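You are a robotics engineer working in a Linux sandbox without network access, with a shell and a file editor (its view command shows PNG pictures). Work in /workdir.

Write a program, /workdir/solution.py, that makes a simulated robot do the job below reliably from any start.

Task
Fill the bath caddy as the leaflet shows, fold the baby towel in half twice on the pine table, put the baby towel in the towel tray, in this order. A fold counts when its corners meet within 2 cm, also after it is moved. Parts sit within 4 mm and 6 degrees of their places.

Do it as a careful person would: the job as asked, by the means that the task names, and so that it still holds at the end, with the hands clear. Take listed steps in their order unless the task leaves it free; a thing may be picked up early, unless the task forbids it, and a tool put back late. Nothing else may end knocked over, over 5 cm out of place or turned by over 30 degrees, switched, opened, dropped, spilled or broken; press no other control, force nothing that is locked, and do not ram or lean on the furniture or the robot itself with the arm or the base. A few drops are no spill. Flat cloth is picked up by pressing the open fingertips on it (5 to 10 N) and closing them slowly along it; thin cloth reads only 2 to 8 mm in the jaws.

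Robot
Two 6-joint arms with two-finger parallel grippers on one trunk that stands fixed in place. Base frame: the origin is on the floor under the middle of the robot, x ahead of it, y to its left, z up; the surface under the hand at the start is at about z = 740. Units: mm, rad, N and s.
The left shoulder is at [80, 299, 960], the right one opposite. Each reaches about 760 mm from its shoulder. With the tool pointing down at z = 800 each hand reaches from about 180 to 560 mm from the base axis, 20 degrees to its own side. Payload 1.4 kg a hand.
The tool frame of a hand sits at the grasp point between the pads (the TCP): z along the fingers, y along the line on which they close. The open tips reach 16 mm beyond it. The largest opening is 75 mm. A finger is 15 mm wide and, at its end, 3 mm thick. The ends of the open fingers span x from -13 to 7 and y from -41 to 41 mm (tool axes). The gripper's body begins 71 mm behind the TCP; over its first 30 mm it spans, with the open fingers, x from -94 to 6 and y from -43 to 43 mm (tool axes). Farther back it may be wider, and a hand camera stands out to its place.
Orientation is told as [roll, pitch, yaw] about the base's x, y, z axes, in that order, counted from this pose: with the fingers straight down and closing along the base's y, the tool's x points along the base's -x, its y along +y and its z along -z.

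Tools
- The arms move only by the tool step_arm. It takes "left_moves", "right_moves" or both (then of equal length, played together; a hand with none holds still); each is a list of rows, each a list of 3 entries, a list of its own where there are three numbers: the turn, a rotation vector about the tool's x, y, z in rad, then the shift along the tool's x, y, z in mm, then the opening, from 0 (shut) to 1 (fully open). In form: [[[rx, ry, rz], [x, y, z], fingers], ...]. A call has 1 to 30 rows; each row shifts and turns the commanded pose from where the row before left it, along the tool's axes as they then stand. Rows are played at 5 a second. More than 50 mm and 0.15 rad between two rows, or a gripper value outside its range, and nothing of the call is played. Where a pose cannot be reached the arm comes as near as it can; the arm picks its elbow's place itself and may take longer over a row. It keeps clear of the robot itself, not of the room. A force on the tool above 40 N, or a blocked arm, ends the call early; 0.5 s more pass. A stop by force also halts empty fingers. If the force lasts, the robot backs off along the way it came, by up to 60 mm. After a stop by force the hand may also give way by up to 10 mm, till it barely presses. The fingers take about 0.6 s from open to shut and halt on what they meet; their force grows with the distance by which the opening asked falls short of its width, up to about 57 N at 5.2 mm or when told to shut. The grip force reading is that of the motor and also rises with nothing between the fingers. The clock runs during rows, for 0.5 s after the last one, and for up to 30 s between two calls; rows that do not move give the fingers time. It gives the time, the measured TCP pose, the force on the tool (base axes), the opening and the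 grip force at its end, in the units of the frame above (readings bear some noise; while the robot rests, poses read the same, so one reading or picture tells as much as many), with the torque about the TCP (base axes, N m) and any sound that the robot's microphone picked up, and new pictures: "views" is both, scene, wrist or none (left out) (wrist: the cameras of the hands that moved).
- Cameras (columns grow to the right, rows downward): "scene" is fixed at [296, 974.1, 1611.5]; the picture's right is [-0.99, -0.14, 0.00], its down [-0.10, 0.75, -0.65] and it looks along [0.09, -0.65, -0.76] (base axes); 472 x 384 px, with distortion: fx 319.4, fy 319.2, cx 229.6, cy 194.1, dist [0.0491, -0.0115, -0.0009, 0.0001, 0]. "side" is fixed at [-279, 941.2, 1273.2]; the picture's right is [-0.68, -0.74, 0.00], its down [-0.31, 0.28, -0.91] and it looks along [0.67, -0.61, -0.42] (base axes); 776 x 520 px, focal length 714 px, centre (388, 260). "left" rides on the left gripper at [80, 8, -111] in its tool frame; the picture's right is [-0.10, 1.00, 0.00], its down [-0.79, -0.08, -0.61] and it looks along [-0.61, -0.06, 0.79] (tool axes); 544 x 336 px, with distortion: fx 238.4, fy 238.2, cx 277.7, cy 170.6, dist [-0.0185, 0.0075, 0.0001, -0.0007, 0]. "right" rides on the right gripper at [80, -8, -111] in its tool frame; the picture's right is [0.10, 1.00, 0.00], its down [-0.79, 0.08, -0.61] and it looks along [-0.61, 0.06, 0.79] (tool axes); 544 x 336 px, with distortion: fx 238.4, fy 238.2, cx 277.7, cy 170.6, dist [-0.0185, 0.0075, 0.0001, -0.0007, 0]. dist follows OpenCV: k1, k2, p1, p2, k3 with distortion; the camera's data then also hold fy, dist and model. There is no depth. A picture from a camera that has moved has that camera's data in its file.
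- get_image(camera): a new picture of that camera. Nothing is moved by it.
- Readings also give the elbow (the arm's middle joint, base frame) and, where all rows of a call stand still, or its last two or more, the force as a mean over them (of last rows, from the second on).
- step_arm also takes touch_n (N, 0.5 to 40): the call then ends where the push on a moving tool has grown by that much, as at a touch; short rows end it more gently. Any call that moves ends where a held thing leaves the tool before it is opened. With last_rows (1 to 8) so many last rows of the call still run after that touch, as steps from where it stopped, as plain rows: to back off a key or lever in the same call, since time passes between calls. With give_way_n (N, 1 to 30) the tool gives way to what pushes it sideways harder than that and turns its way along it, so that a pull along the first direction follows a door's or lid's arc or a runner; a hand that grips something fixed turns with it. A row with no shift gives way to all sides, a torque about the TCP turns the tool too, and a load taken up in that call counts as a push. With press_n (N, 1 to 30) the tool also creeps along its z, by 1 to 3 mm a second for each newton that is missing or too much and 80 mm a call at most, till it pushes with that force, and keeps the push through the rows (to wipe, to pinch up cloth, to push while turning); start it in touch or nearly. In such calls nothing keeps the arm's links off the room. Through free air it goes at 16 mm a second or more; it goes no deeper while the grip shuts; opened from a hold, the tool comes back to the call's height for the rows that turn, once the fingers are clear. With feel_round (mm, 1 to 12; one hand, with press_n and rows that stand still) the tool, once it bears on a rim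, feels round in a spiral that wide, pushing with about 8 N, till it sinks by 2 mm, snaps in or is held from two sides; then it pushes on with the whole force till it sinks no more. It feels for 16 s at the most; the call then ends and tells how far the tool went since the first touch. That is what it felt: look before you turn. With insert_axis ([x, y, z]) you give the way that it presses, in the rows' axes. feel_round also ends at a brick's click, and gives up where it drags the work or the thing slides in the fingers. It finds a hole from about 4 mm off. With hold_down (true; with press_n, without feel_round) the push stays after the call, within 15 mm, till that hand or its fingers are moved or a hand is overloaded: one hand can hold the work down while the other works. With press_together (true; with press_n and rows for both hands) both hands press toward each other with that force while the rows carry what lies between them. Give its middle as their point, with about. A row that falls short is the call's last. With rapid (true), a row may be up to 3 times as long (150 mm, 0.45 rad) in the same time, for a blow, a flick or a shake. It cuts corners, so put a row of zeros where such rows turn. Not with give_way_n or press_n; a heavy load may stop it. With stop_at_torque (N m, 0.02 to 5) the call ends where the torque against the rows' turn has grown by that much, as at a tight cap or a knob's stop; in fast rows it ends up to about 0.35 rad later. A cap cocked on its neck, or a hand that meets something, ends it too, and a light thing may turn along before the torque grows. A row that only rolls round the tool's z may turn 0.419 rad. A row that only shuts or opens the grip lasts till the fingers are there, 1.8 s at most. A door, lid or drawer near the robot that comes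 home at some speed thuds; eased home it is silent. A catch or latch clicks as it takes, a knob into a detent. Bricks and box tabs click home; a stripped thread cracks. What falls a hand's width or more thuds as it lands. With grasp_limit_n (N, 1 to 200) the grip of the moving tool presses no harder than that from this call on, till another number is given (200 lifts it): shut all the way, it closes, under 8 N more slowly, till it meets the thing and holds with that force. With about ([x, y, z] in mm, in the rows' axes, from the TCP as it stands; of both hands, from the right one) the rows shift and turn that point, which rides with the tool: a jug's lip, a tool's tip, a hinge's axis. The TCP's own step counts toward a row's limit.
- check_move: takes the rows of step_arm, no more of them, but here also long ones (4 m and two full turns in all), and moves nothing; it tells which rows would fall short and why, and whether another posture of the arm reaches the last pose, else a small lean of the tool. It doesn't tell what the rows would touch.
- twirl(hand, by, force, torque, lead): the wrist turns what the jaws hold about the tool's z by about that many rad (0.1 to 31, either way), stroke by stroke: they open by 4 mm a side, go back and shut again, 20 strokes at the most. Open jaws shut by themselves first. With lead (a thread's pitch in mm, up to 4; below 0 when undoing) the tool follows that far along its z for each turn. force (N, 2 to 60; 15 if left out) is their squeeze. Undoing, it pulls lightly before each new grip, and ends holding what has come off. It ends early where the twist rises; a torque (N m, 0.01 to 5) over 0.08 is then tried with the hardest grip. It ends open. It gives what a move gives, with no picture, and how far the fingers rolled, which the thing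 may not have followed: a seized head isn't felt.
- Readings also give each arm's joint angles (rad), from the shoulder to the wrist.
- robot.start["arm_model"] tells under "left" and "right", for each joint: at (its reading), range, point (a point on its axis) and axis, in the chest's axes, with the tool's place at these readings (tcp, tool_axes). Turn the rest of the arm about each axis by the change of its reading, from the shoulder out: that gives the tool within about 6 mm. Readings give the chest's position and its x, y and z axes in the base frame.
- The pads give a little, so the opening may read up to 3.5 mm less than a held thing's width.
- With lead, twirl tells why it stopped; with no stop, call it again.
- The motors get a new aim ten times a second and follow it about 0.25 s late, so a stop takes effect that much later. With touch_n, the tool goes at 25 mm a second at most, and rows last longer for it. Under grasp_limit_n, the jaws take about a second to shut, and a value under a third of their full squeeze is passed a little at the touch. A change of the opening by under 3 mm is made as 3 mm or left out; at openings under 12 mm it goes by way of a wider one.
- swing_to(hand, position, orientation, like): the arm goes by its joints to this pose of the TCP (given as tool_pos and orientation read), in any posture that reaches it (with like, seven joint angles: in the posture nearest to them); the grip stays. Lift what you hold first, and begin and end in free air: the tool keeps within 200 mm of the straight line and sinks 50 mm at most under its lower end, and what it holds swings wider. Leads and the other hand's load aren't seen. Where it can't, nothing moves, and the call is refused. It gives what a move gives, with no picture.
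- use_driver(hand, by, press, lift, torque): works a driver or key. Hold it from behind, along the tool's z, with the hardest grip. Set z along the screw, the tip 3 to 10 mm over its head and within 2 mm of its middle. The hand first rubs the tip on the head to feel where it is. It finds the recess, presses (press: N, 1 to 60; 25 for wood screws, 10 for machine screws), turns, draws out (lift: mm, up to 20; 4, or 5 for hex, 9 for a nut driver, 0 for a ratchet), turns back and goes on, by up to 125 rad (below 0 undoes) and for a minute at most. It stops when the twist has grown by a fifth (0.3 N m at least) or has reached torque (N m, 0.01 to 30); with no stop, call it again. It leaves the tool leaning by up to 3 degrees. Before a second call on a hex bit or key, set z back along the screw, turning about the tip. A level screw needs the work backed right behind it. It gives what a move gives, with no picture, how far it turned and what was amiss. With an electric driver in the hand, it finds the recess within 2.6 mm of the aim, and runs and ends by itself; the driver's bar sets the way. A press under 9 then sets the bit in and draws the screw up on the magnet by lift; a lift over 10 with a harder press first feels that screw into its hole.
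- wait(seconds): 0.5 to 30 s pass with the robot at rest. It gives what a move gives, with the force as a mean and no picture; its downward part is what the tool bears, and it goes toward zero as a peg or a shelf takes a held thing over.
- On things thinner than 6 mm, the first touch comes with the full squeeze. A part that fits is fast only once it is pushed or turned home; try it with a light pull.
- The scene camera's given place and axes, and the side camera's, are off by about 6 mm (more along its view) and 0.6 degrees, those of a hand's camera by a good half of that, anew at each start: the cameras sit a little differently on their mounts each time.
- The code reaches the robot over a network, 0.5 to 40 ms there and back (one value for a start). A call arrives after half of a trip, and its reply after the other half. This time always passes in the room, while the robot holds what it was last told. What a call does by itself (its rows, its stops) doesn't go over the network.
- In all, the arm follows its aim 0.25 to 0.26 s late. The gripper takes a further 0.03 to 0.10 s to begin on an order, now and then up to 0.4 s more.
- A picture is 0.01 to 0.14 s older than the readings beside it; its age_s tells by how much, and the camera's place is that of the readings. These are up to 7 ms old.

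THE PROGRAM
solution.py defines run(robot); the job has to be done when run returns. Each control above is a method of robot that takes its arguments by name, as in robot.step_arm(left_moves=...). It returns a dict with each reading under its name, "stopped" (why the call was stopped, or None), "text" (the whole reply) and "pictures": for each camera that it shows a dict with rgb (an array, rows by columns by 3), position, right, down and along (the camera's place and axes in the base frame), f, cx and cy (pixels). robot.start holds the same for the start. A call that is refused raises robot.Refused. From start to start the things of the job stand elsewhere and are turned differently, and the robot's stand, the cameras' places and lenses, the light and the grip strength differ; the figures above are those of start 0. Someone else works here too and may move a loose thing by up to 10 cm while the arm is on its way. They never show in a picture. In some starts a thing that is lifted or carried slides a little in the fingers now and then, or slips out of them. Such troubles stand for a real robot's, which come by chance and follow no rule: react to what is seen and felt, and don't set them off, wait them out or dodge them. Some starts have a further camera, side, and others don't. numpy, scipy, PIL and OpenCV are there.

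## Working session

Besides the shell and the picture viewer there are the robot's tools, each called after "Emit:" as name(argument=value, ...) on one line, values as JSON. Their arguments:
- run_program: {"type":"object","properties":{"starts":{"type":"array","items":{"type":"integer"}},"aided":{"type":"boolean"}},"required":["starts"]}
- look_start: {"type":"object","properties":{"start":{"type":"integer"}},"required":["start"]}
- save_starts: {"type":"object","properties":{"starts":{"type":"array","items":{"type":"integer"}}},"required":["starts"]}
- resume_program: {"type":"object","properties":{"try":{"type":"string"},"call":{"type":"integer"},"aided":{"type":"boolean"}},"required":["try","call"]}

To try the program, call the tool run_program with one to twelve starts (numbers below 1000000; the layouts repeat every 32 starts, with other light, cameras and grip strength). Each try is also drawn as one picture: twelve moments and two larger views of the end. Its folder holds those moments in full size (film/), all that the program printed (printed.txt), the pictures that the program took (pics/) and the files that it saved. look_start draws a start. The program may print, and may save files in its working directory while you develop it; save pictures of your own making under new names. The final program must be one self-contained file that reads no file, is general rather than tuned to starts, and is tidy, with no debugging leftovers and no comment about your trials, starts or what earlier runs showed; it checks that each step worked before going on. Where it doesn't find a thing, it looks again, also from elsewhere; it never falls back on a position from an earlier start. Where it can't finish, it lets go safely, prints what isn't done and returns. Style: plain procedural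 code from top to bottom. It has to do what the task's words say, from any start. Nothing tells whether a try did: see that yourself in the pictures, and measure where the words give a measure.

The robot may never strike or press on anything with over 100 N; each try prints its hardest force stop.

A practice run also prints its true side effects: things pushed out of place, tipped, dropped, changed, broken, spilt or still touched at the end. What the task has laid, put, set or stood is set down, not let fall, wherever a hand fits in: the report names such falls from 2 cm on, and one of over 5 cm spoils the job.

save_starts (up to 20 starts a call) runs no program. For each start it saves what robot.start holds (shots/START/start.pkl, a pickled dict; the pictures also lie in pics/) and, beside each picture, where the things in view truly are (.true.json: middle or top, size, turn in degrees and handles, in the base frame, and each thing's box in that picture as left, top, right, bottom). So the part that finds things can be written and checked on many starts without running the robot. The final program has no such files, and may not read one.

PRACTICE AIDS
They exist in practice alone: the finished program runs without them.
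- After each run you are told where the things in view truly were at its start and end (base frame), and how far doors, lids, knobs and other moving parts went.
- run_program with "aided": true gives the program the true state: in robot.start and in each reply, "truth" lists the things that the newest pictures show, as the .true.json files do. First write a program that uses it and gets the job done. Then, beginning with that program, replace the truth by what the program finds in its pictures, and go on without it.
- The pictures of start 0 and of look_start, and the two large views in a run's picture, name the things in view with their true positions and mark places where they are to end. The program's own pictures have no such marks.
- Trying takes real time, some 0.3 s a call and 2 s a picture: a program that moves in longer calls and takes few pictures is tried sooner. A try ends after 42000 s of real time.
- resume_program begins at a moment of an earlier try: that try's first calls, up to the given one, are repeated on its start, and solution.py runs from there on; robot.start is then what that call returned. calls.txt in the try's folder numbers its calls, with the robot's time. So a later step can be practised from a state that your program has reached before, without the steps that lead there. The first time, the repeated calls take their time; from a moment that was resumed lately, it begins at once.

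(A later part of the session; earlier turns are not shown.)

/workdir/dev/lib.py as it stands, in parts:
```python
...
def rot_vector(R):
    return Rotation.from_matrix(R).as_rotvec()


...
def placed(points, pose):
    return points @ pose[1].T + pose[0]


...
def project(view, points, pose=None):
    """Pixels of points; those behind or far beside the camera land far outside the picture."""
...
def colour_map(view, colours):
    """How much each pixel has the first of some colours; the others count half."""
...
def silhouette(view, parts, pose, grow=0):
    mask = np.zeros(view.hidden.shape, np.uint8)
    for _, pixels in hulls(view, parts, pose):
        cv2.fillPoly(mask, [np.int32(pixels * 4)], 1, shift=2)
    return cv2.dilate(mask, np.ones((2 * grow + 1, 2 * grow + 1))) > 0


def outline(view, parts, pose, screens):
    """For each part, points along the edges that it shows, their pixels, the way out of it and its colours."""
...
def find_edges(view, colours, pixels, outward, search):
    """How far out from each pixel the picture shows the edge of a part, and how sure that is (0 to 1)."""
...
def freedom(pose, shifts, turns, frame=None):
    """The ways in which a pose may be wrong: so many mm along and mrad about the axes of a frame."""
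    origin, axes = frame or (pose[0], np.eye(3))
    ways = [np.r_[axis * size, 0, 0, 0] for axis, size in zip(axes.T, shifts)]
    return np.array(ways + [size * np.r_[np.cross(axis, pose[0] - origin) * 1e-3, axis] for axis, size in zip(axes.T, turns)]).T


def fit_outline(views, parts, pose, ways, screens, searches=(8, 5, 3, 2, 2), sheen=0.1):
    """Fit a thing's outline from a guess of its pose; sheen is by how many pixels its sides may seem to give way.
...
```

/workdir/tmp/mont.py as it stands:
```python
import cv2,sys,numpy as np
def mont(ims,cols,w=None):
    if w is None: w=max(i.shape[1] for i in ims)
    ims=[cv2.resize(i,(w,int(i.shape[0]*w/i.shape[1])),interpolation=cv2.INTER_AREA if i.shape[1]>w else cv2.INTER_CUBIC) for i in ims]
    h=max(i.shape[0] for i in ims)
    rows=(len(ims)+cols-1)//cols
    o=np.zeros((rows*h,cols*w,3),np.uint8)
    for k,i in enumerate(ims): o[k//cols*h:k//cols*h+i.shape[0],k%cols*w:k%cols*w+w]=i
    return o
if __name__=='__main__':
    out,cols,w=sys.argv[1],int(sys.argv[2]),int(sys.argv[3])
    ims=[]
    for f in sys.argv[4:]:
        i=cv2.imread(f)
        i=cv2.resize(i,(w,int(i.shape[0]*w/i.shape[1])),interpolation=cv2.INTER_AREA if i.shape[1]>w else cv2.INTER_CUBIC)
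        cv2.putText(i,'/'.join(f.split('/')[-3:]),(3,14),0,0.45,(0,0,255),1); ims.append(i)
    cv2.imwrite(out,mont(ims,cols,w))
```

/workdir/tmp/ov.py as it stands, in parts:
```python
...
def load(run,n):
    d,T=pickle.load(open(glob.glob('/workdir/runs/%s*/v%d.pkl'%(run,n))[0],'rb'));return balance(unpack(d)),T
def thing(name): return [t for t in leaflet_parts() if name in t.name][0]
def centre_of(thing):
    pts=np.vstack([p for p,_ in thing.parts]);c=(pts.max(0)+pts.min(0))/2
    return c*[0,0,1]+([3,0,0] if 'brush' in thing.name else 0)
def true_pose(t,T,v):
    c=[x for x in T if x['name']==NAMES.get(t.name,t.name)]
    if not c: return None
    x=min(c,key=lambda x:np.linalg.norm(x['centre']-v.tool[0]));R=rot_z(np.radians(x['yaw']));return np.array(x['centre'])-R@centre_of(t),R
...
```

Emit:
run_program(starts=[35,10,6,9,12,11,23,8], aided=true)

```text
start 35: the program ran to its end; ended at 1165 s after 754 calls; force stops 0; side effects: none; picture: runs/050_start35/film.png
truly, at the start (base frame, mm): bath caddy middle [525.0, 221.0, 760.0], turned -88.0 degrees; bath foam bottle middle [228.0, 512.0, 802.0], turned 176.0 degrees; shampoo bottle middle [561.0, 429.0, 799.0], turned -72.0 degrees; body milk bottle middle [395.0, 593.0, 794.0], turned 116.0 degrees; massage oil bottle middle [314.0, 379.0, 789.0], turned 35.0 degrees; caddy divider middle [341.0, 504.0, 769.0], turned -97.0 degrees; caddy divider middle [335.0, 453.0, 769.0], turned -97.0 degrees; baby soap middle [361.0, 318.0, 752.0], turned -180.0 degrees; cream jar middle [604.0, 506.0, 763.0], turned 50.0 degrees; little duck middle [446.0, 480.0, 764.0], turned 122.0 degrees; baby hairbrush middle [338.0, 252.0, 805.0], turned -92.0 degrees; bath thermometer middle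 [400.0, 252.0, 797.0], turned -92.0 degrees; baby towel middle [435.0, -43.0, 745.0], its own corners [[257.0, 74.0, 743.0], [277.0, -184.0, 743.0], [610.0, -137.0, 743.0], [596.0, 87.0, 746.0]], 96% lying open; pine table top [595.0, 100.0, 740.0], turned -90.0 degrees; towel tray top [447.0, -371.0, 744.0], turned -53.0 degrees; slotted block middle [338.0, 479.0, 750.0], turned -97.0 degrees
truly, at the end (base frame, mm): bath caddy middle [525.0, 221.0, 760.0], turned -88.0 degrees; bath foam bottle middle [561.0, 324.0, 808.0], turned 103.0 degrees; shampoo bottle middle [563.0, 266.0, 805.0], turned -27.0 degrees; body milk bottle middle [566.0, 210.0, 800.0], turned 123.0 degrees; massage oil bottle middle [566.0, 154.0, 795.0], turned -12.0 degrees; caddy divider middle [495.0, 199.0, 769.0], turned -88.0 degrees; caddy divider middle [493.0, 275.0, 769.0], turned -88.0 degrees; baby soap middle [492.0, 314.0, 758.0], turned -88.0 degrees; cream jar middle [495.0, 239.0, 769.0], turned -26.0 degrees; little duck middle [498.0, 161.0, 770.0], turned -86.0 degrees; baby hairbrush middle [494.0, 100.0, 806.0], turned -89.0 degrees; bath thermometer middle [565.0, 105.0, 798.0], turned -88.0 degrees; baby towel middle [435.0, -43.0, 745.0], its own corners [[257.0, 74.0, 743.0], [277.0, -184.0, 743.0], [610.0, -137.0, 743.0], [596.0, 87.0, 746.0]], 96% lying open; pine table top [595.0, 100.0, 740.0], turned -90.0 degrees; towel tray top [447.0, -371.0, 744.0], turned -53.0 degrees; brush block middle [373.0, 253.0, 756.0], turned -92.0 degrees

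start 10: the program ran to its end; ended at 1848 s after 1133 calls; force stops 0; side effects: none; picture: runs/050_start10/film.png
truly, at the start (base frame, mm): bath caddy middle [509.0, 408.0, 760.0], turned -90.0 degrees; bath foam bottle middle [640.0, 632.0, 802.0], turned 59.0 degrees; shampoo bottle middle [447.0, 669.0, 799.0], turned 23.0 degrees; body milk bottle middle [631.0, 406.0, 794.0], turned -1.0 degrees; massage oil bottle middle [287.0, 553.0, 789.0], turned -96.0 degrees; caddy divider middle [318.0, 673.0, 769.0], turned -83.0 degrees; caddy divider middle [325.0, 622.0, 769.0], turned -83.0 degrees; baby soap middle [361.0, 499.0, 752.0], turned -90.0 degrees; cream jar middle [613.0, 723.0, 763.0], turned -1.0 degrees; little duck middle [292.0, 465.0, 764.0], turned 53.0 degrees; baby hairbrush middle [305.0, 357.0, 805.0], turned -74.0 degrees; bath thermometer middle [363.0, 377.0, 797.0], turned -74.0 degrees; baby towel middle [440.0, 95.0, 745.0], its own corners [[278.0, 233.0, 743.0], [266.0, -26.0, 743.0], [602.0, -21.0, 743.0], [616.0, 205.0, 743.0]], 96% lying open; pine table top [645.0, 250.0, 740.0], turned -90.0 degrees; towel tray top [416.0, -143.0, 744.0], turned -85.0 degrees; brush block middle [334.0, 368.0, 756.0], turned -74.0 degrees
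truly, at the end (base frame, mm): bath caddy middle [509.0, 408.0, 760.0], turned -90.0 degrees; bath foam bottle middle [549.0, 509.0, 808.0], turned 56.0 degrees; shampoo bottle middle [548.0, 452.0, 805.0], turned 46.0 degrees; body milk bottle middle [548.0, 396.0, 800.0], turned 34.0 degrees; massage oil bottle middle [548.0, 340.0, 795.0], turned 113.0 degrees; caddy divider middle [479.0, 387.0, 769.0], turned -90.0 degrees; caddy divider middle [479.0, 463.0, 769.0], turned -90.0 degrees; baby soap middle [480.0, 502.0, 758.0], turned -90.0 degrees; cream jar middle [480.0, 422.0, 769.0], turned 105.0 degrees; little duck middle [481.0, 350.0, 770.0], turned -90.0 degrees; baby hairbrush middle [473.0, 288.0, 806.0], turned -90.0 degrees; bath thermometer middle [547.0, 292.0, 798.0], turned -96.0 degrees; baby towel middle [440.0, 95.0, 745.0], its own corners [[278.0, 233.0, 743.0], [266.0, -26.0, 743.0], [602.0, -21.0, 743.0], [616.0, 205.0, 743.0]], 96% lying open; pine table top [645.0, 250.0, 740.0], turned -90.0 degrees; towel tray top [416.0, -143.0, 744.0], turned -85.0 degrees; brush block middle [338.0, 367.0, 756.0], turned -74.0 degrees
While moving the bath foam bottle: it did not go into its place

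start 6: the program ran to its end; ended at 1124 s after 729 calls; force stops 0; side effects: none; picture: runs/050_start6/film.png
truly, at the start (base frame, mm): bath caddy middle [474.0, 358.0, 760.0], turned 83.0 degrees; bath foam bottle middle [594.0, 589.0, 802.0], turned 166.0 degrees; shampoo bottle middle [546.0, 655.0, 799.0], turned 29.0 degrees; body milk bottle middle [494.0, 732.0, 794.0], turned -86.0 degrees; massage oil bottle middle [499.0, 593.0, 789.0], turned 119.0 degrees; caddy divider middle [320.0, 660.0, 769.0], turned -79.0 degrees; caddy divider middle [329.0, 609.0, 769.0], turned -79.0 degrees; baby soap middle [233.0, 658.0, 752.0], turned -117.0 degrees; cream jar middle [298.0, 346.0, 763.0], turned 42.0 degrees; little duck middle [308.0, 445.0, 764.0], turned -141.0 degrees; baby hairbrush middle [270.0, 245.0, 805.0], turned -118.0 degrees; bath thermometer middle [326.0, 218.0, 797.0], turned -118.0 degrees; baby towel middle [410.0, 50.0, 745.0], its own corners [[241.0, 178.0, 743.0], [243.0, -81.0, 743.0], [579.0, -56.0, 743.0], [579.0, 169.0, 743.0]], 97% lying open; pine table top [595.0, 200.0, 740.0], turned -90.0 degrees; towel tray top [469.0, -255.0, 744.0], turned -92.0 degrees; brush block middle [298.0, 232.0, 756.0], turned -118.0 degrees
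truly, at the end (base frame, mm): bath caddy middle [474.0, 358.0, 760.0], turned 83.0 degrees; bath foam bottle middle [422.0, 262.0, 808.0], turned 110.0 degrees; shampoo bottle middle [428.0, 319.0, 805.0], turned -50.0 degrees; body milk bottle middle [435.0, 375.0, 800.0], turned -177.0 degrees; massage oil bottle middle [441.0, 429.0, 795.0], turned 147.0 degrees; caddy divider middle [504.0, 376.0, 769.0], turned -97.0 degrees; caddy divider middle [498.0, 300.0, 769.0], turned -96.0 degrees; baby soap middle [492.0, 262.0, 758.0], turned 83.0 degrees; cream jar middle [500.0, 337.0, 769.0], turned 104.0 degrees; little duck middle [510.0, 414.0, 770.0], turned 82.0 degrees; baby hairbrush middle [523.0, 473.0, 806.0], turned 83.0 degrees; bath thermometer middle [451.0, 477.0, 798.0], turned 3.0 degrees; baby towel middle [410.0, 50.0, 745.0], its own corners [[241.0, 178.0, 743.0], [243.0, -81.0, 743.0], [579.0, -56.0, 743.0], [579.0, 169.0, 743.0]], 97% lying open; pine table top [595.0, 200.0, 740.0], turned -90.0 degrees; towel tray top [469.0, -255.0, 744.0], turned -92.0 degrees; brush block middle [313.0, 247.0, 756.0], turned -91.0 degrees

start 9: the program ran to its end; ended at 1270 s after 815 calls; force stops 0; side effects: none; picture: runs/050_start9/film.png
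truly, at the start (base frame, mm): bath caddy middle [472.0, 343.0, 760.0], turned 91.0 degrees; bath foam bottle middle [541.0, 531.0, 802.0], turned 93.0 degrees; shampoo bottle middle [327.0, 718.0, 799.0], turned 21.0 degrees; body milk bottle middle [541.0, 587.0, 794.0], turned -12.0 degrees; massage oil bottle middle [227.0, 472.0, 789.0], turned -21.0 degrees; caddy divider middle [291.0, 609.0, 769.0], turned -74.0 degrees; caddy divider middle [305.0, 559.0, 769.0], turned -74.0 degrees; baby soap middle [277.0, 318.0, 752.0], turned 53.0 degrees; cream jar middle [317.0, 424.0, 763.0], turned 111.0 degrees; little duck middle [402.0, 662.0, 764.0], turned -44.0 degrees; baby hairbrush middle [291.0, 219.0, 805.0], turned -95.0 degrees; bath thermometer middle [353.0, 217.0, 797.0], turned -95.0 degrees; baby towel middle [441.0, 36.0, 745.0], its own corners [[271.0, 164.0, 743.0], [274.0, -95.0, 743.0], [610.0, -70.0, 743.0], [610.0, 156.0, 743.0]], 95% lying open; pine table top [595.0, 200.0, 740.0], turned -90.0 degrees; towel tray top [494.0, -277.0, 744.0], turned -69.0 degrees; brush block middle [323.0, 219.0, 756.0], turned -95.0 degrees
truly, at the end (base frame, mm): bath caddy middle [472.0, 343.0, 760.0], turned 91.0 degrees; bath foam bottle middle [433.0, 243.0, 808.0], turned 14.0 degrees; shampoo bottle middle [432.0, 296.0, 805.0], turned 28.0 degrees; body milk bottle middle [431.0, 354.0, 800.0], turned -112.0 degrees; massage oil bottle middle [430.0, 410.0, 795.0], turned -27.0 degrees; caddy divider middle [502.0, 289.0, 769.0], turned -89.0 degrees; caddy divider middle [502.0, 365.0, 769.0], turned -89.0 degrees; baby soap middle [502.0, 251.0, 758.0], turned -89.0 degrees; cream jar middle [502.0, 328.0, 769.0], turned 2.0 degrees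; little duck middle [500.0, 402.0, 770.0], turned 90.0 degrees; baby hairbrush middle [504.0, 463.0, 806.0], turned 92.0 degrees; bath thermometer middle [433.0, 459.0, 798.0], turned 30.0 degrees; baby towel middle [441.0, 36.0, 745.0], its own corners [[271.0, 164.0, 743.0], [274.0, -95.0, 743.0], [610.0, -70.0, 743.0], [610.0, 156.0, 743.0]], 95% lying open; pine table top [595.0, 200.0, 740.0], turned -90.0 degrees; towel tray top [494.0, -277.0, 744.0], turned -69.0 degrees; brush block middle [327.0, 220.0, 756.0], turned -96.0 degrees
While moving the bath foam bottle: stopped in row 6 (left hand): the held thing left the tool; the commanded pose is now the measured one

start 12: the program ran to its end; ended at 2058 s after 1351 calls; force stops 0; side effects: none; picture: runs/050_start12/film.png
truly, at the start (base frame, mm): bath caddy middle [484.0, 403.0, 760.0], turned 88.0 degrees; bath foam bottle middle [523.0, 753.0, 802.0], turned 4.0 degrees; shampoo bottle middle [447.0, 830.0, 799.0], turned -149.0 degrees; body milk bottle middle [346.0, 830.0, 794.0], turned 177.0 degrees; massage oil bottle middle [540.0, 575.0, 789.0], turned -28.0 degrees; caddy divider middle [381.0, 669.0, 769.0], turned -87.0 degrees; caddy divider middle [384.0, 618.0, 769.0], turned -87.0 degrees; baby soap middle [271.0, 674.0, 752.0], turned -137.0 degrees; cream jar middle [339.0, 517.0, 763.0], turned 33.0 degrees; little duck middle [244.0, 572.0, 764.0], turned 155.0 degrees; baby hairbrush middle [219.0, 346.0, 805.0], turned -121.0 degrees; bath thermometer middle [274.0, 317.0, 797.0], turned -121.0 degrees; baby towel middle [360.0, 100.0, 745.0], its own corners [[191.0, 228.0, 743.0], [193.0, -31.0, 743.0], [529.0, -6.0, 743.0], [529.0, 219.0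, 743.0]], 97% lying open; pine table top [545.0, 250.0, 740.0], turned -90.0 degrees; towel tray top [343.0, -177.0, 744.0], turned -110.0 degrees; brush block middle [247.0, 333.0, 756.0], turned -121.0 degrees
truly, at the end (base frame, mm): bath caddy middle [484.0, 403.0, 760.0], turned 88.0 degrees; bath foam bottle middle [439.0, 303.0, 808.0], turned -35.0 degrees; shampoo bottle middle [442.0, 361.0, 805.0], turned 124.0 degrees; body milk bottle middle [443.0, 417.0, 800.0], turned 58.0 degrees; massage oil bottle middle [446.0, 472.0, 795.0], turned -59.0 degrees; caddy divider middle [510.0, 347.0, 769.0], turned -92.0 degrees; caddy divider middle [513.0, 423.0, 769.0], turned -92.0 degrees; baby soap middle [511.0, 308.0, 758.0], turned 88.0 degrees; cream jar middle [512.0, 386.0, 769.0], turned 15.0 degrees; little duck middle [515.0, 460.0, 770.0], turned 87.0 degrees; baby hairbrush middle [521.0, 523.0, 806.0], turned 87.0 degrees; bath thermometer middle [453.0, 521.0, 798.0], turned -59.0 degrees; baby towel middle [360.0, 100.0, 745.0], its own corners [[191.0, 228.0, 743.0], [193.0, -31.0, 743.0], [529.0, -6.0, 743.0], [529.0, 219.0, 743.0]], 97% lying open; pine table top [545.0, 250.0, 740.0], turned -90.0 degrees; towel tray top [343.0, -177.0, 744.0], turned -110.0 degrees; brush block middle [254.0, 333.0, 756.0], turned -122.0 degrees
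While moving the cream jar: it did not go into its place
While moving the cream jar: it did not go into its place
While moving the cream jar: it did not go into its place
While moving the shampoo bottle: it did not go into its place

start 11: the program ran to its end; ended at 2825 s after 1636 calls; force stops 0; side effects: none; picture: runs/050_start11/film.png
truly, at the start (base frame, mm): bath caddy middle [606.0, 350.0, 760.0], turned -90.0 degrees; bath foam bottle middle [449.0, 554.0, 802.0], turned 113.0 degrees; shampoo bottle middle [614.0, 670.0, 799.0], turned -124.0 degrees; body milk bottle middle [303.0, 633.0, 794.0], turned 131.0 degrees; massage oil bottle middle [478.0, 221.0, 789.0], turned -81.0 degrees; caddy divider middle [321.0, 496.0, 769.0], turned -61.0 degrees; caddy divider middle [346.0, 451.0, 769.0], turned -61.0 degrees; baby soap middle [550.0, 559.0, 752.0], turned 12.0 degrees; cream jar middle [345.0, 342.0, 763.0], turned -174.0 degrees; little duck middle [487.0, 451.0, 764.0], turned 87.0 degrees; baby hairbrush middle [330.0, 195.0, 805.0], turned -91.0 degrees; bath thermometer middle [392.0, 197.0, 797.0], turned -91.0 degrees; baby towel middle [428.0, 9.0, 745.0], its own corners [[259.0, 138.0, 743.0], [260.0, -122.0, 743.0], [596.0, -98.0, 743.0], [597.0, 128.0, 743.0]], 94% lying open; pine table top [645.0, 150.0, 740.0], turned -90.0 degrees; towel tray top [526.0, -322.0, 744.0], turned -116.0 degrees; slotted block middle [333.0, 474.0, 750.0], turned -61.0 degrees
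truly, at the end (base frame, mm): bath caddy middle [606.0, 350.0, 760.0], turned -90.0 degrees; bath foam bottle middle [644.0, 450.0, 808.0], turned 96.0 degrees; shampoo bottle middle [644.0, 395.0, 805.0], turned -129.0 degrees; body milk bottle middle [645.0, 338.0, 800.0], turned 103.0 degrees; massage oil bottle middle [645.0, 282.0, 795.0], turned -51.0 degrees; caddy divider middle [576.0, 328.0, 769.0], turned -89.0 degrees; caddy divider middle [577.0, 404.0, 769.0], turned -89.0 degrees; baby soap middle [550.0, 559.0, 752.0], turned 12.0 degrees; cream jar middle [576.0, 366.0, 769.0], turned -133.0 degrees; little duck middle [577.0, 292.0, 770.0], turned -79.0 degrees; baby hairbrush middle [572.0, 230.0, 806.0], turned -89.0 degrees; bath thermometer middle [644.0, 233.0, 798.0], turned -65.0 degrees; baby towel middle [428.0, 9.0, 745.0], its own corners [[259.0, 138.0, 743.0], [260.0, -122.0, 743.0], [596.0, -98.0, 743.0], [597.0, 128.0, 743.0]], 94% lying open; pine table top [645.0, 150.0, 740.0], turned -90.0 degrees; towel tray top [526.0, -322.0, 744.0], turned -116.0 degrees; brush block middle [364.0, 197.0, 756.0], turned -92.0 degrees
While moving the cream jar: it did not go into its place
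While moving the shampoo bottle: it did not go into its place
While moving the shampoo bottle: it did not go into its place

start 23: the program ran to its end; ended at 2935 s after 1937 calls; force stops 0; side effects: none; picture: runs/050_start23/film.png
truly, at the start (base frame, mm): bath caddy middle [455.0, 316.0, 760.0], turned -90.0 degrees; bath foam bottle middle [570.0, 516.0, 802.0], turned -163.0 degrees; shampoo bottle middle [450.0, 691.0, 799.0], turned 79.0 degrees; body milk bottle middle [580.0, 331.0, 794.0], turned -60.0 degrees; massage oil bottle middle [331.0, 490.0, 789.0], turned 166.0 degrees; caddy divider middle [337.0, 619.0, 769.0], turned -100.0 degrees; caddy divider middle [328.0, 567.0, 769.0], turned -100.0 degrees; baby soap middle [528.0, 684.0, 752.0], turned 104.0 degrees; cream jar middle [269.0, 473.0, 763.0], turned 78.0 degrees; little duck middle [331.0, 347.0, 764.0], turned 6.0 degrees; baby hairbrush middle [253.0, 220.0, 805.0], turned -89.0 degrees; bath thermometer middle [315.0, 224.0, 797.0], turned -89.0 degrees; baby towel middle [449.0, 55.0, 745.0], its own corners [[274.0, 176.0, 743.0], [288.0, -83.0, 743.0], [622.0, -42.0, 743.0], [612.0, 183.0, 743.0]], 96% lying open; pine table top [595.0, 200.0, 740.0], turned -90.0 degrees; towel tray top [462.0, -248.0, 744.0], turned -109.0 degrees; slotted block middle [333.0, 593.0, 750.0], turned -100.0 degrees
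truly, at the end (base frame, mm): bath caddy middle [455.0, 316.0, 760.0], turned -90.0 degrees; bath foam bottle middle [495.0, 416.0, 808.0], turned 178.0 degrees; shampoo bottle middle [450.0, 691.0, 799.0], turned 79.0 degrees; body milk bottle middle [494.0, 305.0, 800.0], turned -61.0 degrees; massage oil bottle middle [494.0, 250.0, 795.0], turned 107.0 degrees; caddy divider middle [328.0, 595.0, 762.0], turned -36.0 degrees; caddy divider middle [426.0, 372.0, 769.0], turned -90.0 degrees; baby soap middle [528.0, 684.0, 752.0], turned 104.0 degrees; cream jar middle [426.0, 333.0, 769.0], turned -102.0 degrees; little duck middle [426.0, 257.0, 770.0], turned -90.0 degrees; baby hairbrush middle [421.0, 197.0, 806.0], turned -90.0 degrees; bath thermometer middle [491.0, 202.0, 798.0], turned -69.0 degrees; baby towel middle [449.0, 55.0, 745.0], its own corners [[274.0, 176.0, 743.0], [288.0, -83.0, 743.0], [622.0, -42.0, 743.0], [612.0, 183.0, 743.0]], 96% lying open; pine table top [595.0, 200.0, 740.0], turned -90.0 degrees; towel tray top [462.0, -248.0, 744.0], turned -109.0 degrees; brush block middle [298.0, 217.0, 756.0], turned -84.0 degrees
While moving the second divider: it did not go into its place
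While moving the hairbrush: it did not go into its place

start 8: the program ran to its end; ended at 4493 s after 2497 calls; force stops 0; side effects: none; picture: runs/050_start8/film.png
truly, at the start (base frame, mm): bath caddy middle [609.0, 425.0, 760.0], turned -110.0 degrees; bath foam bottle middle [429.0, 813.0, 802.0], turned -140.0 degrees; shampoo bottle middle [636.0, 680.0, 799.0], turned -35.0 degrees; body milk bottle middle [454.0, 548.0, 794.0], turned 171.0 degrees; massage oil bottle middle [529.0, 692.0, 789.0], turned -123.0 degrees; caddy divider middle [377.0, 646.0, 769.0], turned -93.0 degrees; caddy divider middle [374.0, 594.0, 769.0], turned -93.0 degrees; baby soap middle [436.0, 396.0, 752.0], turned -131.0 degrees; cream jar middle [512.0, 810.0, 763.0], turned 98.0 degrees; little duck middle [370.0, 494.0, 764.0], turned 167.0 degrees; baby hairbrush middle [387.0, 281.0, 805.0], turned -73.0 degrees; bath thermometer middle [446.0, 302.0, 797.0], turned -73.0 degrees; baby towel middle [490.0, 90.0, 745.0], its own corners [[313.0, 207.0, 743.0], [332.0, -51.0, 743.0], [665.0, -5.0, 743.0], [651.0, 220.0, 743.0]], 96% lying open; pine table top [695.0, 250.0, 740.0], turned -90.0 degrees; towel tray top [477.0, -176.0, 744.0], turned -101.0 degrees; slotted block middle [376.0, 620.0, 750.0], turned -93.0 degrees
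truly, at the end (base frame, mm): bath caddy middle [609.0, 425.0, 760.0], turned -110.0 degrees; bath foam bottle middle [680.0, 506.0, 808.0], turned 171.0 degrees; shampoo bottle middle [638.0, 676.0, 799.0], turned -33.0 degrees; body milk bottle middle [642.0, 400.0, 800.0], turned 121.0 degrees; massage oil bottle middle [623.0, 348.0, 795.0], turned -161.0 degrees; caddy divider middle [573.0, 415.0, 769.0], turned -110.0 degrees; caddy divider middle [599.0, 486.0, 769.0], turned -110.0 degrees; baby soap middle [616.0, 522.0, 758.0], turned -110.0 degrees; cream jar middle [589.0, 449.0, 769.0], turned 56.0 degrees; little duck middle [560.0, 379.0, 770.0], turned -112.0 degrees; baby hairbrush middle [536.0, 324.0, 806.0], turned -110.0 degrees; bath thermometer middle [605.0, 302.0, 798.0], turned -76.0 degrees; baby towel middle [490.0, 90.0, 745.0], its own corners [[313.0, 207.0, 743.0], [332.0, -51.0, 743.0], [665.0, -5.0, 743.0], [651.0, 220.0, 743.0]], 96% lying open; pine table top [695.0, 250.0, 740.0], turned -90.0 degrees; towel tray top [477.0, -176.0, 744.0], turned -101.0 degrees; brush block middle [424.0, 289.0, 756.0], turned -68.0 degrees
While moving the shampoo bottle: it did not go into its place
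While moving the shampoo bottle: it did not go into its place
While moving the shampoo bottle: it did not go into its place
While moving the shampoo bottle: it did not go into its place
While moving the hairbrush: it did not go into its place
```

```bash
cd /workdir; cat > tmp/st.py <<'E'
import sys,glob,re
for d in sorted(glob.glob('/workdir/runs/%s*'%sys.argv[1])):
    out=[];n=0
    for l in open(d+'/log.txt'):
        if l.startswith('PLAN'):
            w=l.split();name=(w[3] if w[2]=='bath' else w[2])[:4];out.append(' %s@%s%s'%(name,w[1],'' if 'final' in l else '>')+' '+re.search(r' c(\d+)',l).group(0).strip()+re.search(r' l-?[\d.]+',l).group(0).strip()+':');n=0
        elif l.startswith('  SINK'): out.append('.')
        elif l.startswith('  SLID'): out.append('S')
        elif l.startswith(' picked') and 'False' in l: out.append('M')
        elif l.startswith(' SITS') and 'False' in l: out.append('X')
        elif l.startswith(' FINAL') and 'False' in l: out.append(' FX'+l.split()[2])
        elif l.startswith('RECOVER'): out.append('R')
        elif l.startswith('REGAIN'): out.append('G')
        elif 'Trouble:' in l or 'Error' in l: out.append(' !'+l.split(':',1)[1].strip()[:30])
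    print(d[-7:],re.sub(r'\.{5,}',lambda m:'(%d)'%len(m.group(0)),''.join(out)))
E
python3 tmp/st.py 050
```

```text
start10  firs@70 c2l0.1:. seco@114 c2l0.1:. soap@157 c2l0.0:. crea@200> c16l1.0:. crea@234 c1l0.0:. duck@281 c4l0.2:.. foam@332 c3l1.1:S(23)R foam@650 c3l1.0:(12) sham@837 c1l0.6:. body@885 c2l0.7:. mass@929 c2l-0.1:(5) hair@1029 c0l0.1:. ther@1073 c0l0.3:.
start11  firs@69 c3l0.3:. seco@115 c3l0.3:. soap@157> c18l0.5:M soap@177> c18l0.5:M soap@197> c18l0.5:M soap@218> c18l0.5:M soap@238> c18l0.5:M !the soap is not in its place crea@263 c1l0.4:(7)R crea@365 c1l0.4:. duck@409 c4l0.4:.X duck@453 c5l0.5:.X duck@494 c5l0.4:M duck@515 c5l0.5:.X duck@561 c5l0.4:.X !the duck is not in its place foam@603 c1l0.7:.... sham@692 c3l0.8:(23)R sham@987 c2l0.8:(23)R sham@1310 c2l0.8:. body@1358 c1l0.7:. mass@1404 c2l0.7:. hair@1448 c1l0.4:... ther@1512 c2l0.5:(7)
start12  firs@71 c3l0.3:. seco@121 c3l0.1:. soap@174 c2l0.0:. crea@216 c1l0.1:(7)R crea@320 c1l0.1:(7)R crea@427 c1l0.1:(7)R crea@548 c1l0.1:M crea@572 c1l0.1:. duck@615 c3l0.1:.... foam@695 c2l0.9:. sham@745 c3l0.9:(23)R sham@1018 c3l0.9:(6) body@1120 c2l0.7:. mass@1170 c2l0.5:. hair@1216> c10l-0.1: hair@1230 c1l0.5:. ther@1283 c0l0.1:..
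start23  firs@68 c2l0.0:.. seco@121 c2l0.0:(27)S(17)R. seco@759 c2l0.0:M seco@783 c2l0.0:M seco@803 c2l0.0:M seco@823 c2l0.0:M !the second divider is not in i sham@843> c1l0.6:M sham@871> c1l0.6:M sham@899> c1l0.6:M sham@926> c1l0.6:M sham@953> c1l0.6:M !the soap is not in its place crea@980 c1l0.0:G. duck@1023 c2l0.1:. foam@1066 c1l0.6:M foam@1090 c1l0.6:. sham@1134 c1l0.6:M sham@1163 c1l0.6:M sham@1190 c1l0.6:M sham@1217 c1l0.6:M sham@1244 c1l0.6:M !the shampoo bottle is not in i body@1271 c1l0.4:. mass@1312 c0l0.1:. hair@1355 c0l0.0:S(41)R hair@1836 c0l0.0:S.. ther@1885 c0l0.2:.
start35  firs@68 c2l0.0:. seco@109 c3l0.0:. soap@152 c2l0.0:. crea@196 c2l0.6:. duck@241 c3l0.1:. foam@286 c1l0.4:. sham@333 c1l0.6:....S(9) body@506 c2l0.7:.. mass@558 c2l0.7:GGGGGGGGM mass@585 c2l0.7:. hair@629 c0l0.3:... ther@693 c1l0.5:.
_start6  firs@92 c2l0.0:(8) seco@212 c2l0.1:... soap@276 c2l0.0:. crea@318 c1l0.0:. duck@361 c4l0.2:. foam@407 c2l0.7:. sham@453 c2l0.7:. body@499 c2l0.8:. mass@545 c1l0.4:. hair@588> c10l0.0: hair@602 c1l0.4:M hair@625 c1l0.4:. ther@668 c0l0.1:.
_start8  body@72> c0l0.2:. firs@99 c4l1.0:. seco@140 c4l0.5:. soap@183> c20l0.0:. soap@215 c12l0.8:. crea@258> c17l1.0:M crea@286> c21l1.0:. crea@325 c2l0.6:.. duck@374 c4l0.4:M duck@399 c5l-0.2:. foam@442 c3l1.0:(9) sham@607 c4l1.1:(23)RG sham@939 c4l1.1:M sham@967 c4l1.1:(25)RG sham@1298 c4l1.1:(23)RG sham@1612 c4l1.1:(23)RG !the shampoo bottle is not in i body@1936 c2l0.7:. mass@1983 c2l0.7:.. hair@2042 c0l0.3:S(22)S.R hair@2343 c0l0.3:(6) ther@2445 c1l0.5:..
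_start9  firs@93 c2l0.0:. seco@136 c2l0.0:. soap@180 c2l0.0:. crea@224 c1l0.3:. duck@269 c4l0.0:.X duck@314 c4l0.1:. foam@357 c1l0.5:GR. foam@395 c1l0.5:. sham@442 c1l0.3:. body@484 c1l0.5:. mass@527 c0l0.0:. hair@572> c9l0.0: hair@586 c1l0.2:... ther@650 c0l0.0:. FXsoap FXcream soap@707 c10l0.1:. crea@751 c3l0.1:.
```

```bash
cd /workdir && cat > tmp/seg.sh <<'E'
#!/bin/bash
# seg.sh RUN FROM TO [grep -v pattern] [width]: log lines between call numbers
awk -v a=$2 -v b=$3 '{n=$2+0; if($1=="refit"||$1=="PLAN"||$1=="picked"||$1=="hand"||$1=="SLID"||$1=="SINK"||$1=="letgo"||$1=="SITS"||$1=="FINAL"||$1=="move"||$1=="REGAIN"||$1=="RECOVER"||$1=="survey") cur=n; if(cur>=a&&cur<=b) print}' /workdir/runs/$1/log.txt | sed 's/array//g; s/  */ /g; s/\[ /[/g; s/ \]/]/g' | grep -v "${4:-^ caddy}" | cut -c1-${5:-150}
E
chmod +x tmp/seg.sh; tmp/seg.sh 050_start11 157 196; echo; tmp/seg.sh 050_start23 843 871; echo;  tmp/seg.sh 050_start23 1066 1089; echo; tmp/seg.sh 050_start35 558 585; echo; tmp/seg.sh 050_start6 602 625;echo; tmp/seg.sh 050_start8 258 285;  tmp/seg.sh 050_start8 374 398; tmp/seg.sh 050_start12 548 571
```

```text
 SITS 157 second divider True s1.00 n69 (([-0.4, -2. , -0.2]), 180, 't1') TRUE off [1. -1. 0.] yaw 1 tilt 0
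== soap mark 157
PLAN 157 soap [445. 320. 740.] c18 (1, 18) l0.5 [546.8 560. 739.7]
 refit 160 soap True s0.32 n69 e-3,1,-1 y-0 t0/0
 refit 160 bath foam bottle False s0.12 n137 e-3,-2,0 t0/0
 picked 160 False w 65.6 ['s0.12 n137'] None
 refit 176 soap True s0.98 n42 e-3,0,-1 y0 t0/0
survey 177 [('soap', 'e-3,0,-1 y0 t0/0'), ('cream', 'e-1,-1,-0 t0/0'), ('duck', 'e-4,1,1 y0 t0/0'), ('bath ', 'e-1,1,0 t0/0'), ('shamp', 'e-8,-4,-1 t0
PLAN 177 soap [445. 320. 740.] c18 (1, 18) l0.5 [547. 559.4 739.9]
 refit 180 soap True s0.39 n71 e-3,0,-1 y0 t0/0
 refit 180 shampoo bottle False s0.11 n83 e-8,-4,-1 t0/0
 picked 180 False w 65.6 ['s0.11 n83'] None
 refit 196 soap True s1.00 n41 e-4,1,-1 y0 t0/0

survey 843 [('secon', 'e-7,1,7 y-62 t0/90'), ('soap', 'e-5,7,-0 y2 t0/0'), ('cream', 'e-5,3,0 t0/0'), ('duck', 'e1,2,0 y1 t0/0'), ('bath ', 'e-2,6,0 t
PLAN 843 shampoo bottle [415. 260. 740.] c1 (0, 3) l0.6 [455.6 697.6 740.1]
 refit 846 shampoo bottle True s0.40 n133 e6,7,0 t0/0
 refit 849 shampoo bottle True s0.37 n141 e6,7,0 t0/0
 move 851 [1.1 -1.4 -1.1]
 refit 853 shampoo bottle False s0.18 n169 e6,7,0 t0/0
 picked 854 False w 51.0 ['s0.18 n169'] None
survey 871 [('secon', 'e-9,0,7 y-62 t0/90'), ('soap', 'e-4,8,-1 y2 t0/0'), ('cream', 'e-7,2,0 t0/0'), ('duck', 'e-5,1,0 y-0 t0/0'), ('bath ', 'e-2,6,-
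PLAN 871 shampoo bottle [415. 260. 740.] c1 (0, 3) l0.6 [455.3 697.8 740.2]

 SITS 1066 duck True s0.84 n81 (([0.9, -0.3, 0.1]), 2, 't0') TRUE off [0. 0. -0.5] yaw 0 tilt 0
== bath foam bottle mark 1066
PLAN 1066 bath foam bottle final c1 (0, 2) l0.6 [568. 522.3 739.4]
 refit 1069 bath foam bottle True s0.68 n141 e5,6,3 t0/0
 refit 1072 bath foam bottle True s0.62 n147 e4,6,3 t0/0
 refit 1072 body milk bottle False s0.16 n84 e-0,3,-0 t0/0
 picked 1073 False w 54.0 ['s0.16 n84'] None
 refit 1089 bath foam bottle True s0.79 n79 e-1,6,0 t0/0

 SITS 558 body milk bottle True s0.74 n91 (([-0.3, 1.7, -0.3]), 108, 't1') TRUE off [1.4 0.6 0.] yaw 0 tilt 0
== massage oil bottle mark 558
PLAN 558 massage oil bottle final c2 (0, 3) l0.7 [309.5 379.1 739.3]
 refit 561 massage oil bottle True s0.92 n99 e1,4,-0 t0/0
 refit 564 massage oil bottle True s0.97 n121 e1,4,0 t0/0
REGAIN 565 left None [55.4 116.2 33.1 -168.6 58.2 80.6]
REGAIN 567 left None [46.6 112.9 32.2 -145.9 51.6 59.2]
REGAIN 569 left None [48.3 111.4 33.2 -145.2 53.3 59.6]
REGAIN 571 left None [47.5 111.6 32.5 -143.8 52. 58.8]
 move 572 [4.3 6.6 -15.8]
 refit 574 massage oil bottle True s0.91 n140 e2,4,0 t0/0
REGAIN 575 left None [81.3 301.5 -31.5 -310.9 46.7 50.]
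REGAIN 577 left None [82.2 280.2 -30.8 -303.5 48.8 51.3]
REGAIN 579 left None [83.2 279.7 -30.5 -302.1 48.9 51.7]
REGAIN 581 left None [83.2 280.2 -30.3 -302.8 48.9 51.7]
 move 582 [21.7 18.4 -31.7]
 picked 585 False w 43.9 ['s0.82 n42'] None
PLAN 585 massage oil bottle final c2 (0, 4) l0.7 [315.6 382.8 740.3]

PLAN 602 hairbrush final c1 (0, 18) l0.4 [269.9 248.1 746.1]
 refit 607 hairbrush True s0.54 n86 e-0,-2,1 y-1 t0/0
 refit 607 thermometer False s0.11 n52 e-11,-27,5 t0/0
 picked 608 False w 33.1 ['s0.11 n52'] None
 refit 624 hairbrush True s0.76 n50 e-1,-0,-0 y1 t0/0
survey 625 [('hairb', 'e-1,-0,-0 y1 t0/0'), ('therm', 'e-2,1,5 t0/0')] [730. 390. 740.]
PLAN 625 hairbrush final c1 (0, 18) l0.4 [273.9 246.8 745.1]

 SITS 258 soap None s1.00 n18 (([0.1, 0.9, 17.7]), -180, 't4') TRUE off [-0.5 2.4 0.5] yaw 0 tilt 0
== cream jar mark 258
PLAN 258 cream jar [430. 410. 740.] c17 (0, 4) l1.0 [524.9 819.2 740.6]
 refit 261 cream jar True s1.00 n18 e13,9,1 t0/0
 refit 264 cream jar True s0.60 n121 e6,12,4 t0/0
 move 266 [-1.7 -0.1 -1.4]
 refit 268 cream jar True s0.72 n141 e4,12,6 t0/0
 refit 268 massage oil bottle False s0.19 n91 e4,6,5 t0/0
 picked 269 False w 59.6 ['s0.19 n91'] None
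 refit 285 cream jar True s0.89 n62 e4,9,-0 t0/0
 SITS 374 cream jar True s0.92 n72 (([0.3, 2.1, 1.1]), 77, 't1') TRUE off [1.3 2. 0.] yaw 0 tilt 0
== duck mark 374
PLAN 374 duck final c4 (0, 12) l0.4 [371. 493.2 741.6]
 refit 378 duck True s0.92 n79 e1,1,2 y1 t0/0
 refit 381 duck False s0.03 n83 e12,98,2 y-11 t0/0
 picked 382 False w 50.8 ['s0.03 n83'] None
survey 548 [('cream', 'e2,-0,-0 t0/0'), ('duck', 'e-5,-2,1 y-2 t0/0'), ('bath ', 'e1,5,0 t0/0'), ('shamp', 'e-2,5,-1 t0/0'), ('body ', 'e-3,2,-0 t0/0'
PLAN 548 cream jar final c1 (0, 2) l0.1 [343. 513.6 739.9]
 refit 551 cream jar True s0.84 n88 e-0,2,-0 t0/0
 refit 554 cream jar False s0.02 n104 e59,-13,-0 t0/0
 picked 555 False w 61.8 ['s0.02 n104'] None
```

```bash
cd /workdir/tmp && cat > ov3.py <<'E'
from ov import *
ims=[]
for a in sys.argv[1:]:
    run,n,name=a.split(':');v,T=load('050_start'+run if len(run)<3 else run,int(n));t=thing(name);p=true_pose(t,T,v)
    f=fit_outline([v],t.parts,p,freedom(p,[7,7,1.5],[5,5,140]),None,(12,8,5,3,2,2))
    g=fit_outline([v],t.parts,p,freedom(p,[9,9,4],[25,25,140]),None,(16,12,8,5,3,2,2))
    print(a,f[0][0]-p[0],'%.2f %d'%f[1:],'|',g[0][0]-p[0],rot_vector(g[0][1]@p[1].T)*1e3,'%.2f %d'%g[1:])
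    im=cv2.resize(v.rgb[...,::-1],None,fx=2,fy=2,interpolation=cv2.INTER_CUBIC)
    for pts,px,out,c in outline(v,t.parts,g[0],None):
        if len(px):
            found,sure=find_edges(v,c,px,out,2)
            for q,e,s in zip(px,found,sure): cv2.circle(im,np.int32((q+.5)*2-.5).tolist(),1,(0,255,0) if abs(e)<1.1 and s>.3 else (0,0,255),-1)
    c=project(v,placed(centre_of(t),g[0]))[0]*2
    ims.append(cv2.getRectSubPix(im,(440,440),(float(np.clip(c[0],220,868)),float(np.clip(c[1],220,452)))))
cv2.imwrite('/workdir/tmp/a.png',mont(ims,4,380))
E
python3 ov3.py 11:160:soap 11:160:foam 11:180:sham 23:846:sham 23:853:sham 23:1072:milk 8:268:mass 8:264:jar; cd ..; tmp/seg.sh 050_start6 586 603
```

```text
11:160:soap [14.06 -6.11 -0.03] 0.38 70 | [21.48 -5.27  0.87] [ 0.02 10.69  3.17] 0.94 69
11:160:foam [ 7.76 -5.9  -0.49] 0.09 137 | [20.33 -4.06  2.21] [  0.95 -14.12  23.81] 0.89 137
11:180:sham [3.69 2.53 0.15] 0.05 72 | [16.95 -0.68  2.16] [ -3.15  -0.76 -10.87] 0.80 73
23:846:sham [ 6.99 12.16  3.43] 0.42 134 | [1.28 7.84 7.44] [ 15.11   2.3  -10.24] 0.50 139
23:853:sham [4.9  8.8  0.39] 0.20 173 | [2.64 7.4  7.6 ] [11.46  9.6  -2.99] 0.33 178
23:1072:milk [3.2  3.58 0.43] 0.23 80 | [2.9  4.94 1.15] [-8.28  8.03 25.08] 0.17 83
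8:268:mass [-5.4  -0.88  1.06] 0.09 64 | [-7.4   0.69  0.15] [-18.68 -16.    53.17] 0.23 67
8:264:jar [ 5.72 11.79  4.11] 0.58 122 | [ 5.01 10.38  5.34] [ 28.74 -15.36 -72.37] 0.68 123
 SITS 588 massage oil bottle True s0.79 n61 (([-1.1, -0.6, -0.]), -60, 't0') TRUE off [-0.6 1.4 0.] yaw 0 tilt 0
== hairbrush mark 588
PLAN 588 hairbrush [269.9 248.5 745.4] c10 (0, 6) l0.0 [269.9 248.5 745.4]
 refit 592 hairbrush True s0.56 n63 e-1,-0,-0 y-6 t0/0
 refit 595 hairbrush True s0.40 n81 e-1,-0,-0 y-6 t0/0
 picked 599 True w 17.2 ['s0.55 n43'] [-0.3 -0.1 -0.]
 letgo 600 z 2.1 [4.7, -1.3, 1.1]
PLAN 602 hairbrush final c1 (0, 18) l0.4 [269.9 248.1 746.1]
```

View /workdir/tmp/a.png

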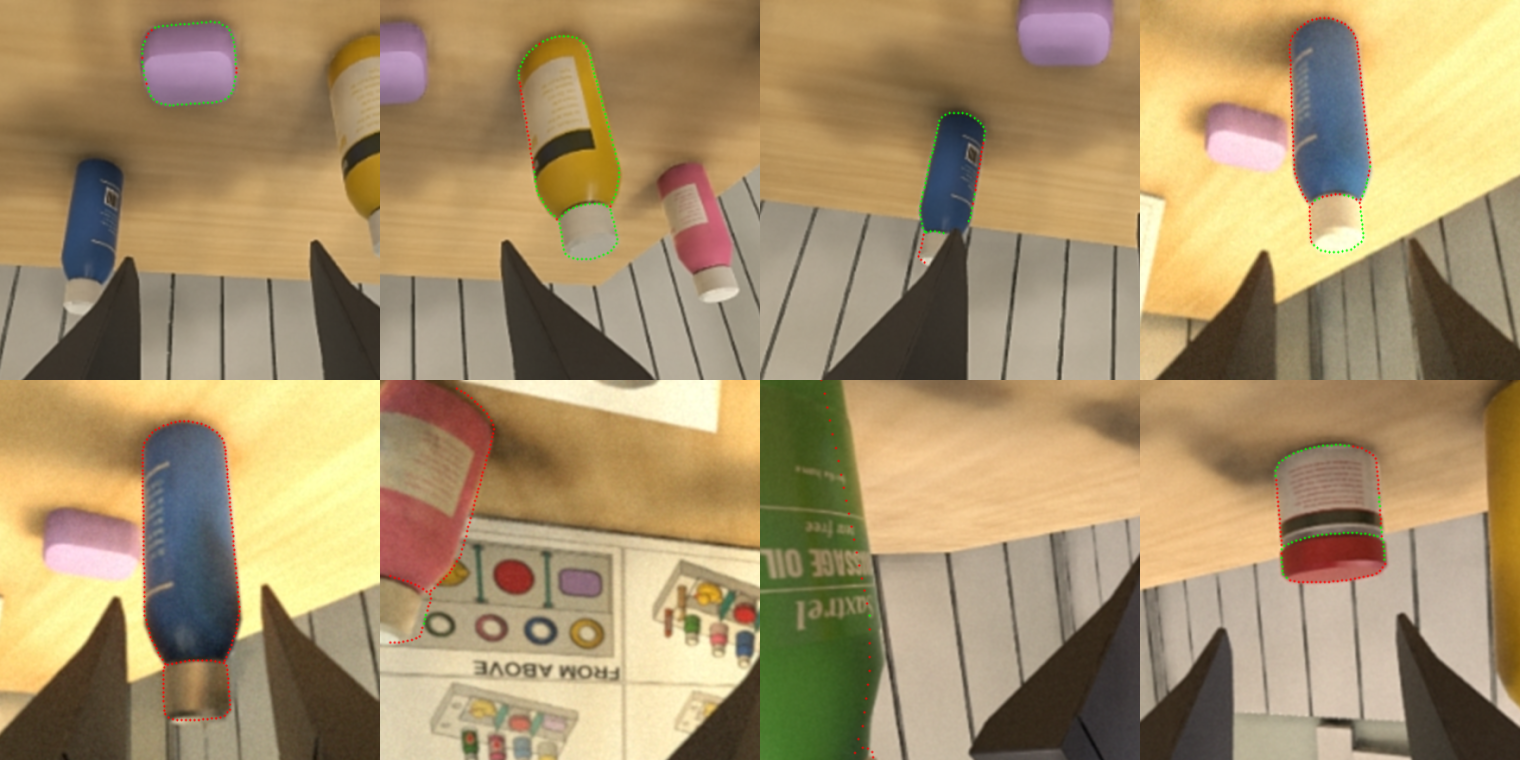

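```bash
cd /workdir/tmp && cat > c1.py <<'E'
from ov import *
for a in sys.argv[1:]:
    run,n,name=a.split(':');v,T=load('050_start'+run if len(run)<3 else run,int(n));t=thing(name);p=true_pose(t,T,v)
    g=fit_outline([v],t.parts,p,freedom(p,[9,9,4],[25,25,140]),None,(16,12,8,5,3,2,2))
    m=cv2.erode(silhouette(v,t.parts[:1],g[0]).astype(np.uint8),np.ones((5,5)))>0
    print(a,'gain',v.image[100,100]/cv2.GaussianBlur(v.rgb.astype(np.float32),(0,0),.6)[100,100]*255,'raw',np.median(v.rgb[m],0),'hsv',[np.percentile(x[m],[15,50,85]) for x in v.hsv],'map %.2f'%colour_map(v,t.parts[0][1])[m].mean(),'clip %.2f'%(v.rgb[...,0]>250).mean())
    for pts,px,out,c in outline(v,t.parts,g[0],None):
        if len(px):
            found,sure=find_edges(v,c,px,out,2);print('   ',c,np.percentile(found,[10,50,90]),np.percentile(sure,[10,50,90]))
E
python3 c1.py 23:846:sham 23:853:sham 23:1072:milk 23:1072:foam 8:264:jar 11:160:foam
```

```text
23:846:sham gain [0.86 0.88 0.93] raw [ 89. 107. 129.] hsv [array([212.34, 217.07, 222.32]), array([0.21, 0.35, 0.47]), array([0.41, 0.47, 0.54])] map 0.30 clip 0.31
    blue [-0.55 -0.12  0.4 ] [0.15 0.15 0.15]
    white [-0.15  0.41  0.82] [0.15 0.36 1.  ]
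23:853:sham gain [0.91 0.91 1.07] raw [ 76.  88. 102.] hsv [array([218.46, 223.14, 231.18]), array([0.26, 0.39, 0.49]), array([0.32, 0.43, 0.54])] map 0.37 clip 0.35
    blue [-0.29  0.06  0.84] [0.15 0.15 0.15]
    white [-1.61 -0.13  0.68] [0.07 0.15 0.15]
23:1072:milk gain [0.81 0.82 0.98] raw [163.  90.  82.] hsv [array([  7.69,  29.78, 356.51]), array([0.23, 0.46, 0.51]), array([0.43, 0.52, 0.56])] map 0.15 clip 0.23
    pink white [-2.25 -0.4   1.11] [0.   0.12 0.15]
    white [-1.12 -0.05  0.91] [0.01 0.13 1.  ]
23:1072:foam gain [0.81 0.82 0.98] raw [223. 163.  48.] hsv [array([32.34, 40.58, 43.87]), array([0.25, 0.64, 0.88]), array([0.56, 0.71, 0.81])] map 0.40 clip 0.23
    yellow white [-0.45  0.09  0.79] [0.15 0.47 0.79]
    white [-0.32  0.16  1.26] [0.04 0.15 0.45]
8:264:jar gain [0.88 0.91 0.94] raw [131.  41.  33.] hsv [array([3.02, 5.01, 6.12]), array([0.46, 0.72, 0.76]), array([0.41, 0.45, 0.62])] map 0.74 clip 0.05
    red [-0.05  0.41  0.74] [0.15 0.8  1.  ]
    white [-0.29  0.2   0.72] [0.1  0.21 0.63]
11:160:foam gain [1.16 1.22 1.39] raw [170. 134.  34.] hsv [array([33.86, 42.95, 45.39]), array([0.19, 0.57, 0.85]), array([0.63, 0.77, 0.84])] map 0.55 clip 0.00
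    yellow white [-0.1   0.47  0.96] [0.15 1.   1.  ]
    white [0.02 0.2  0.43] [0.95 1.   1.  ]
```

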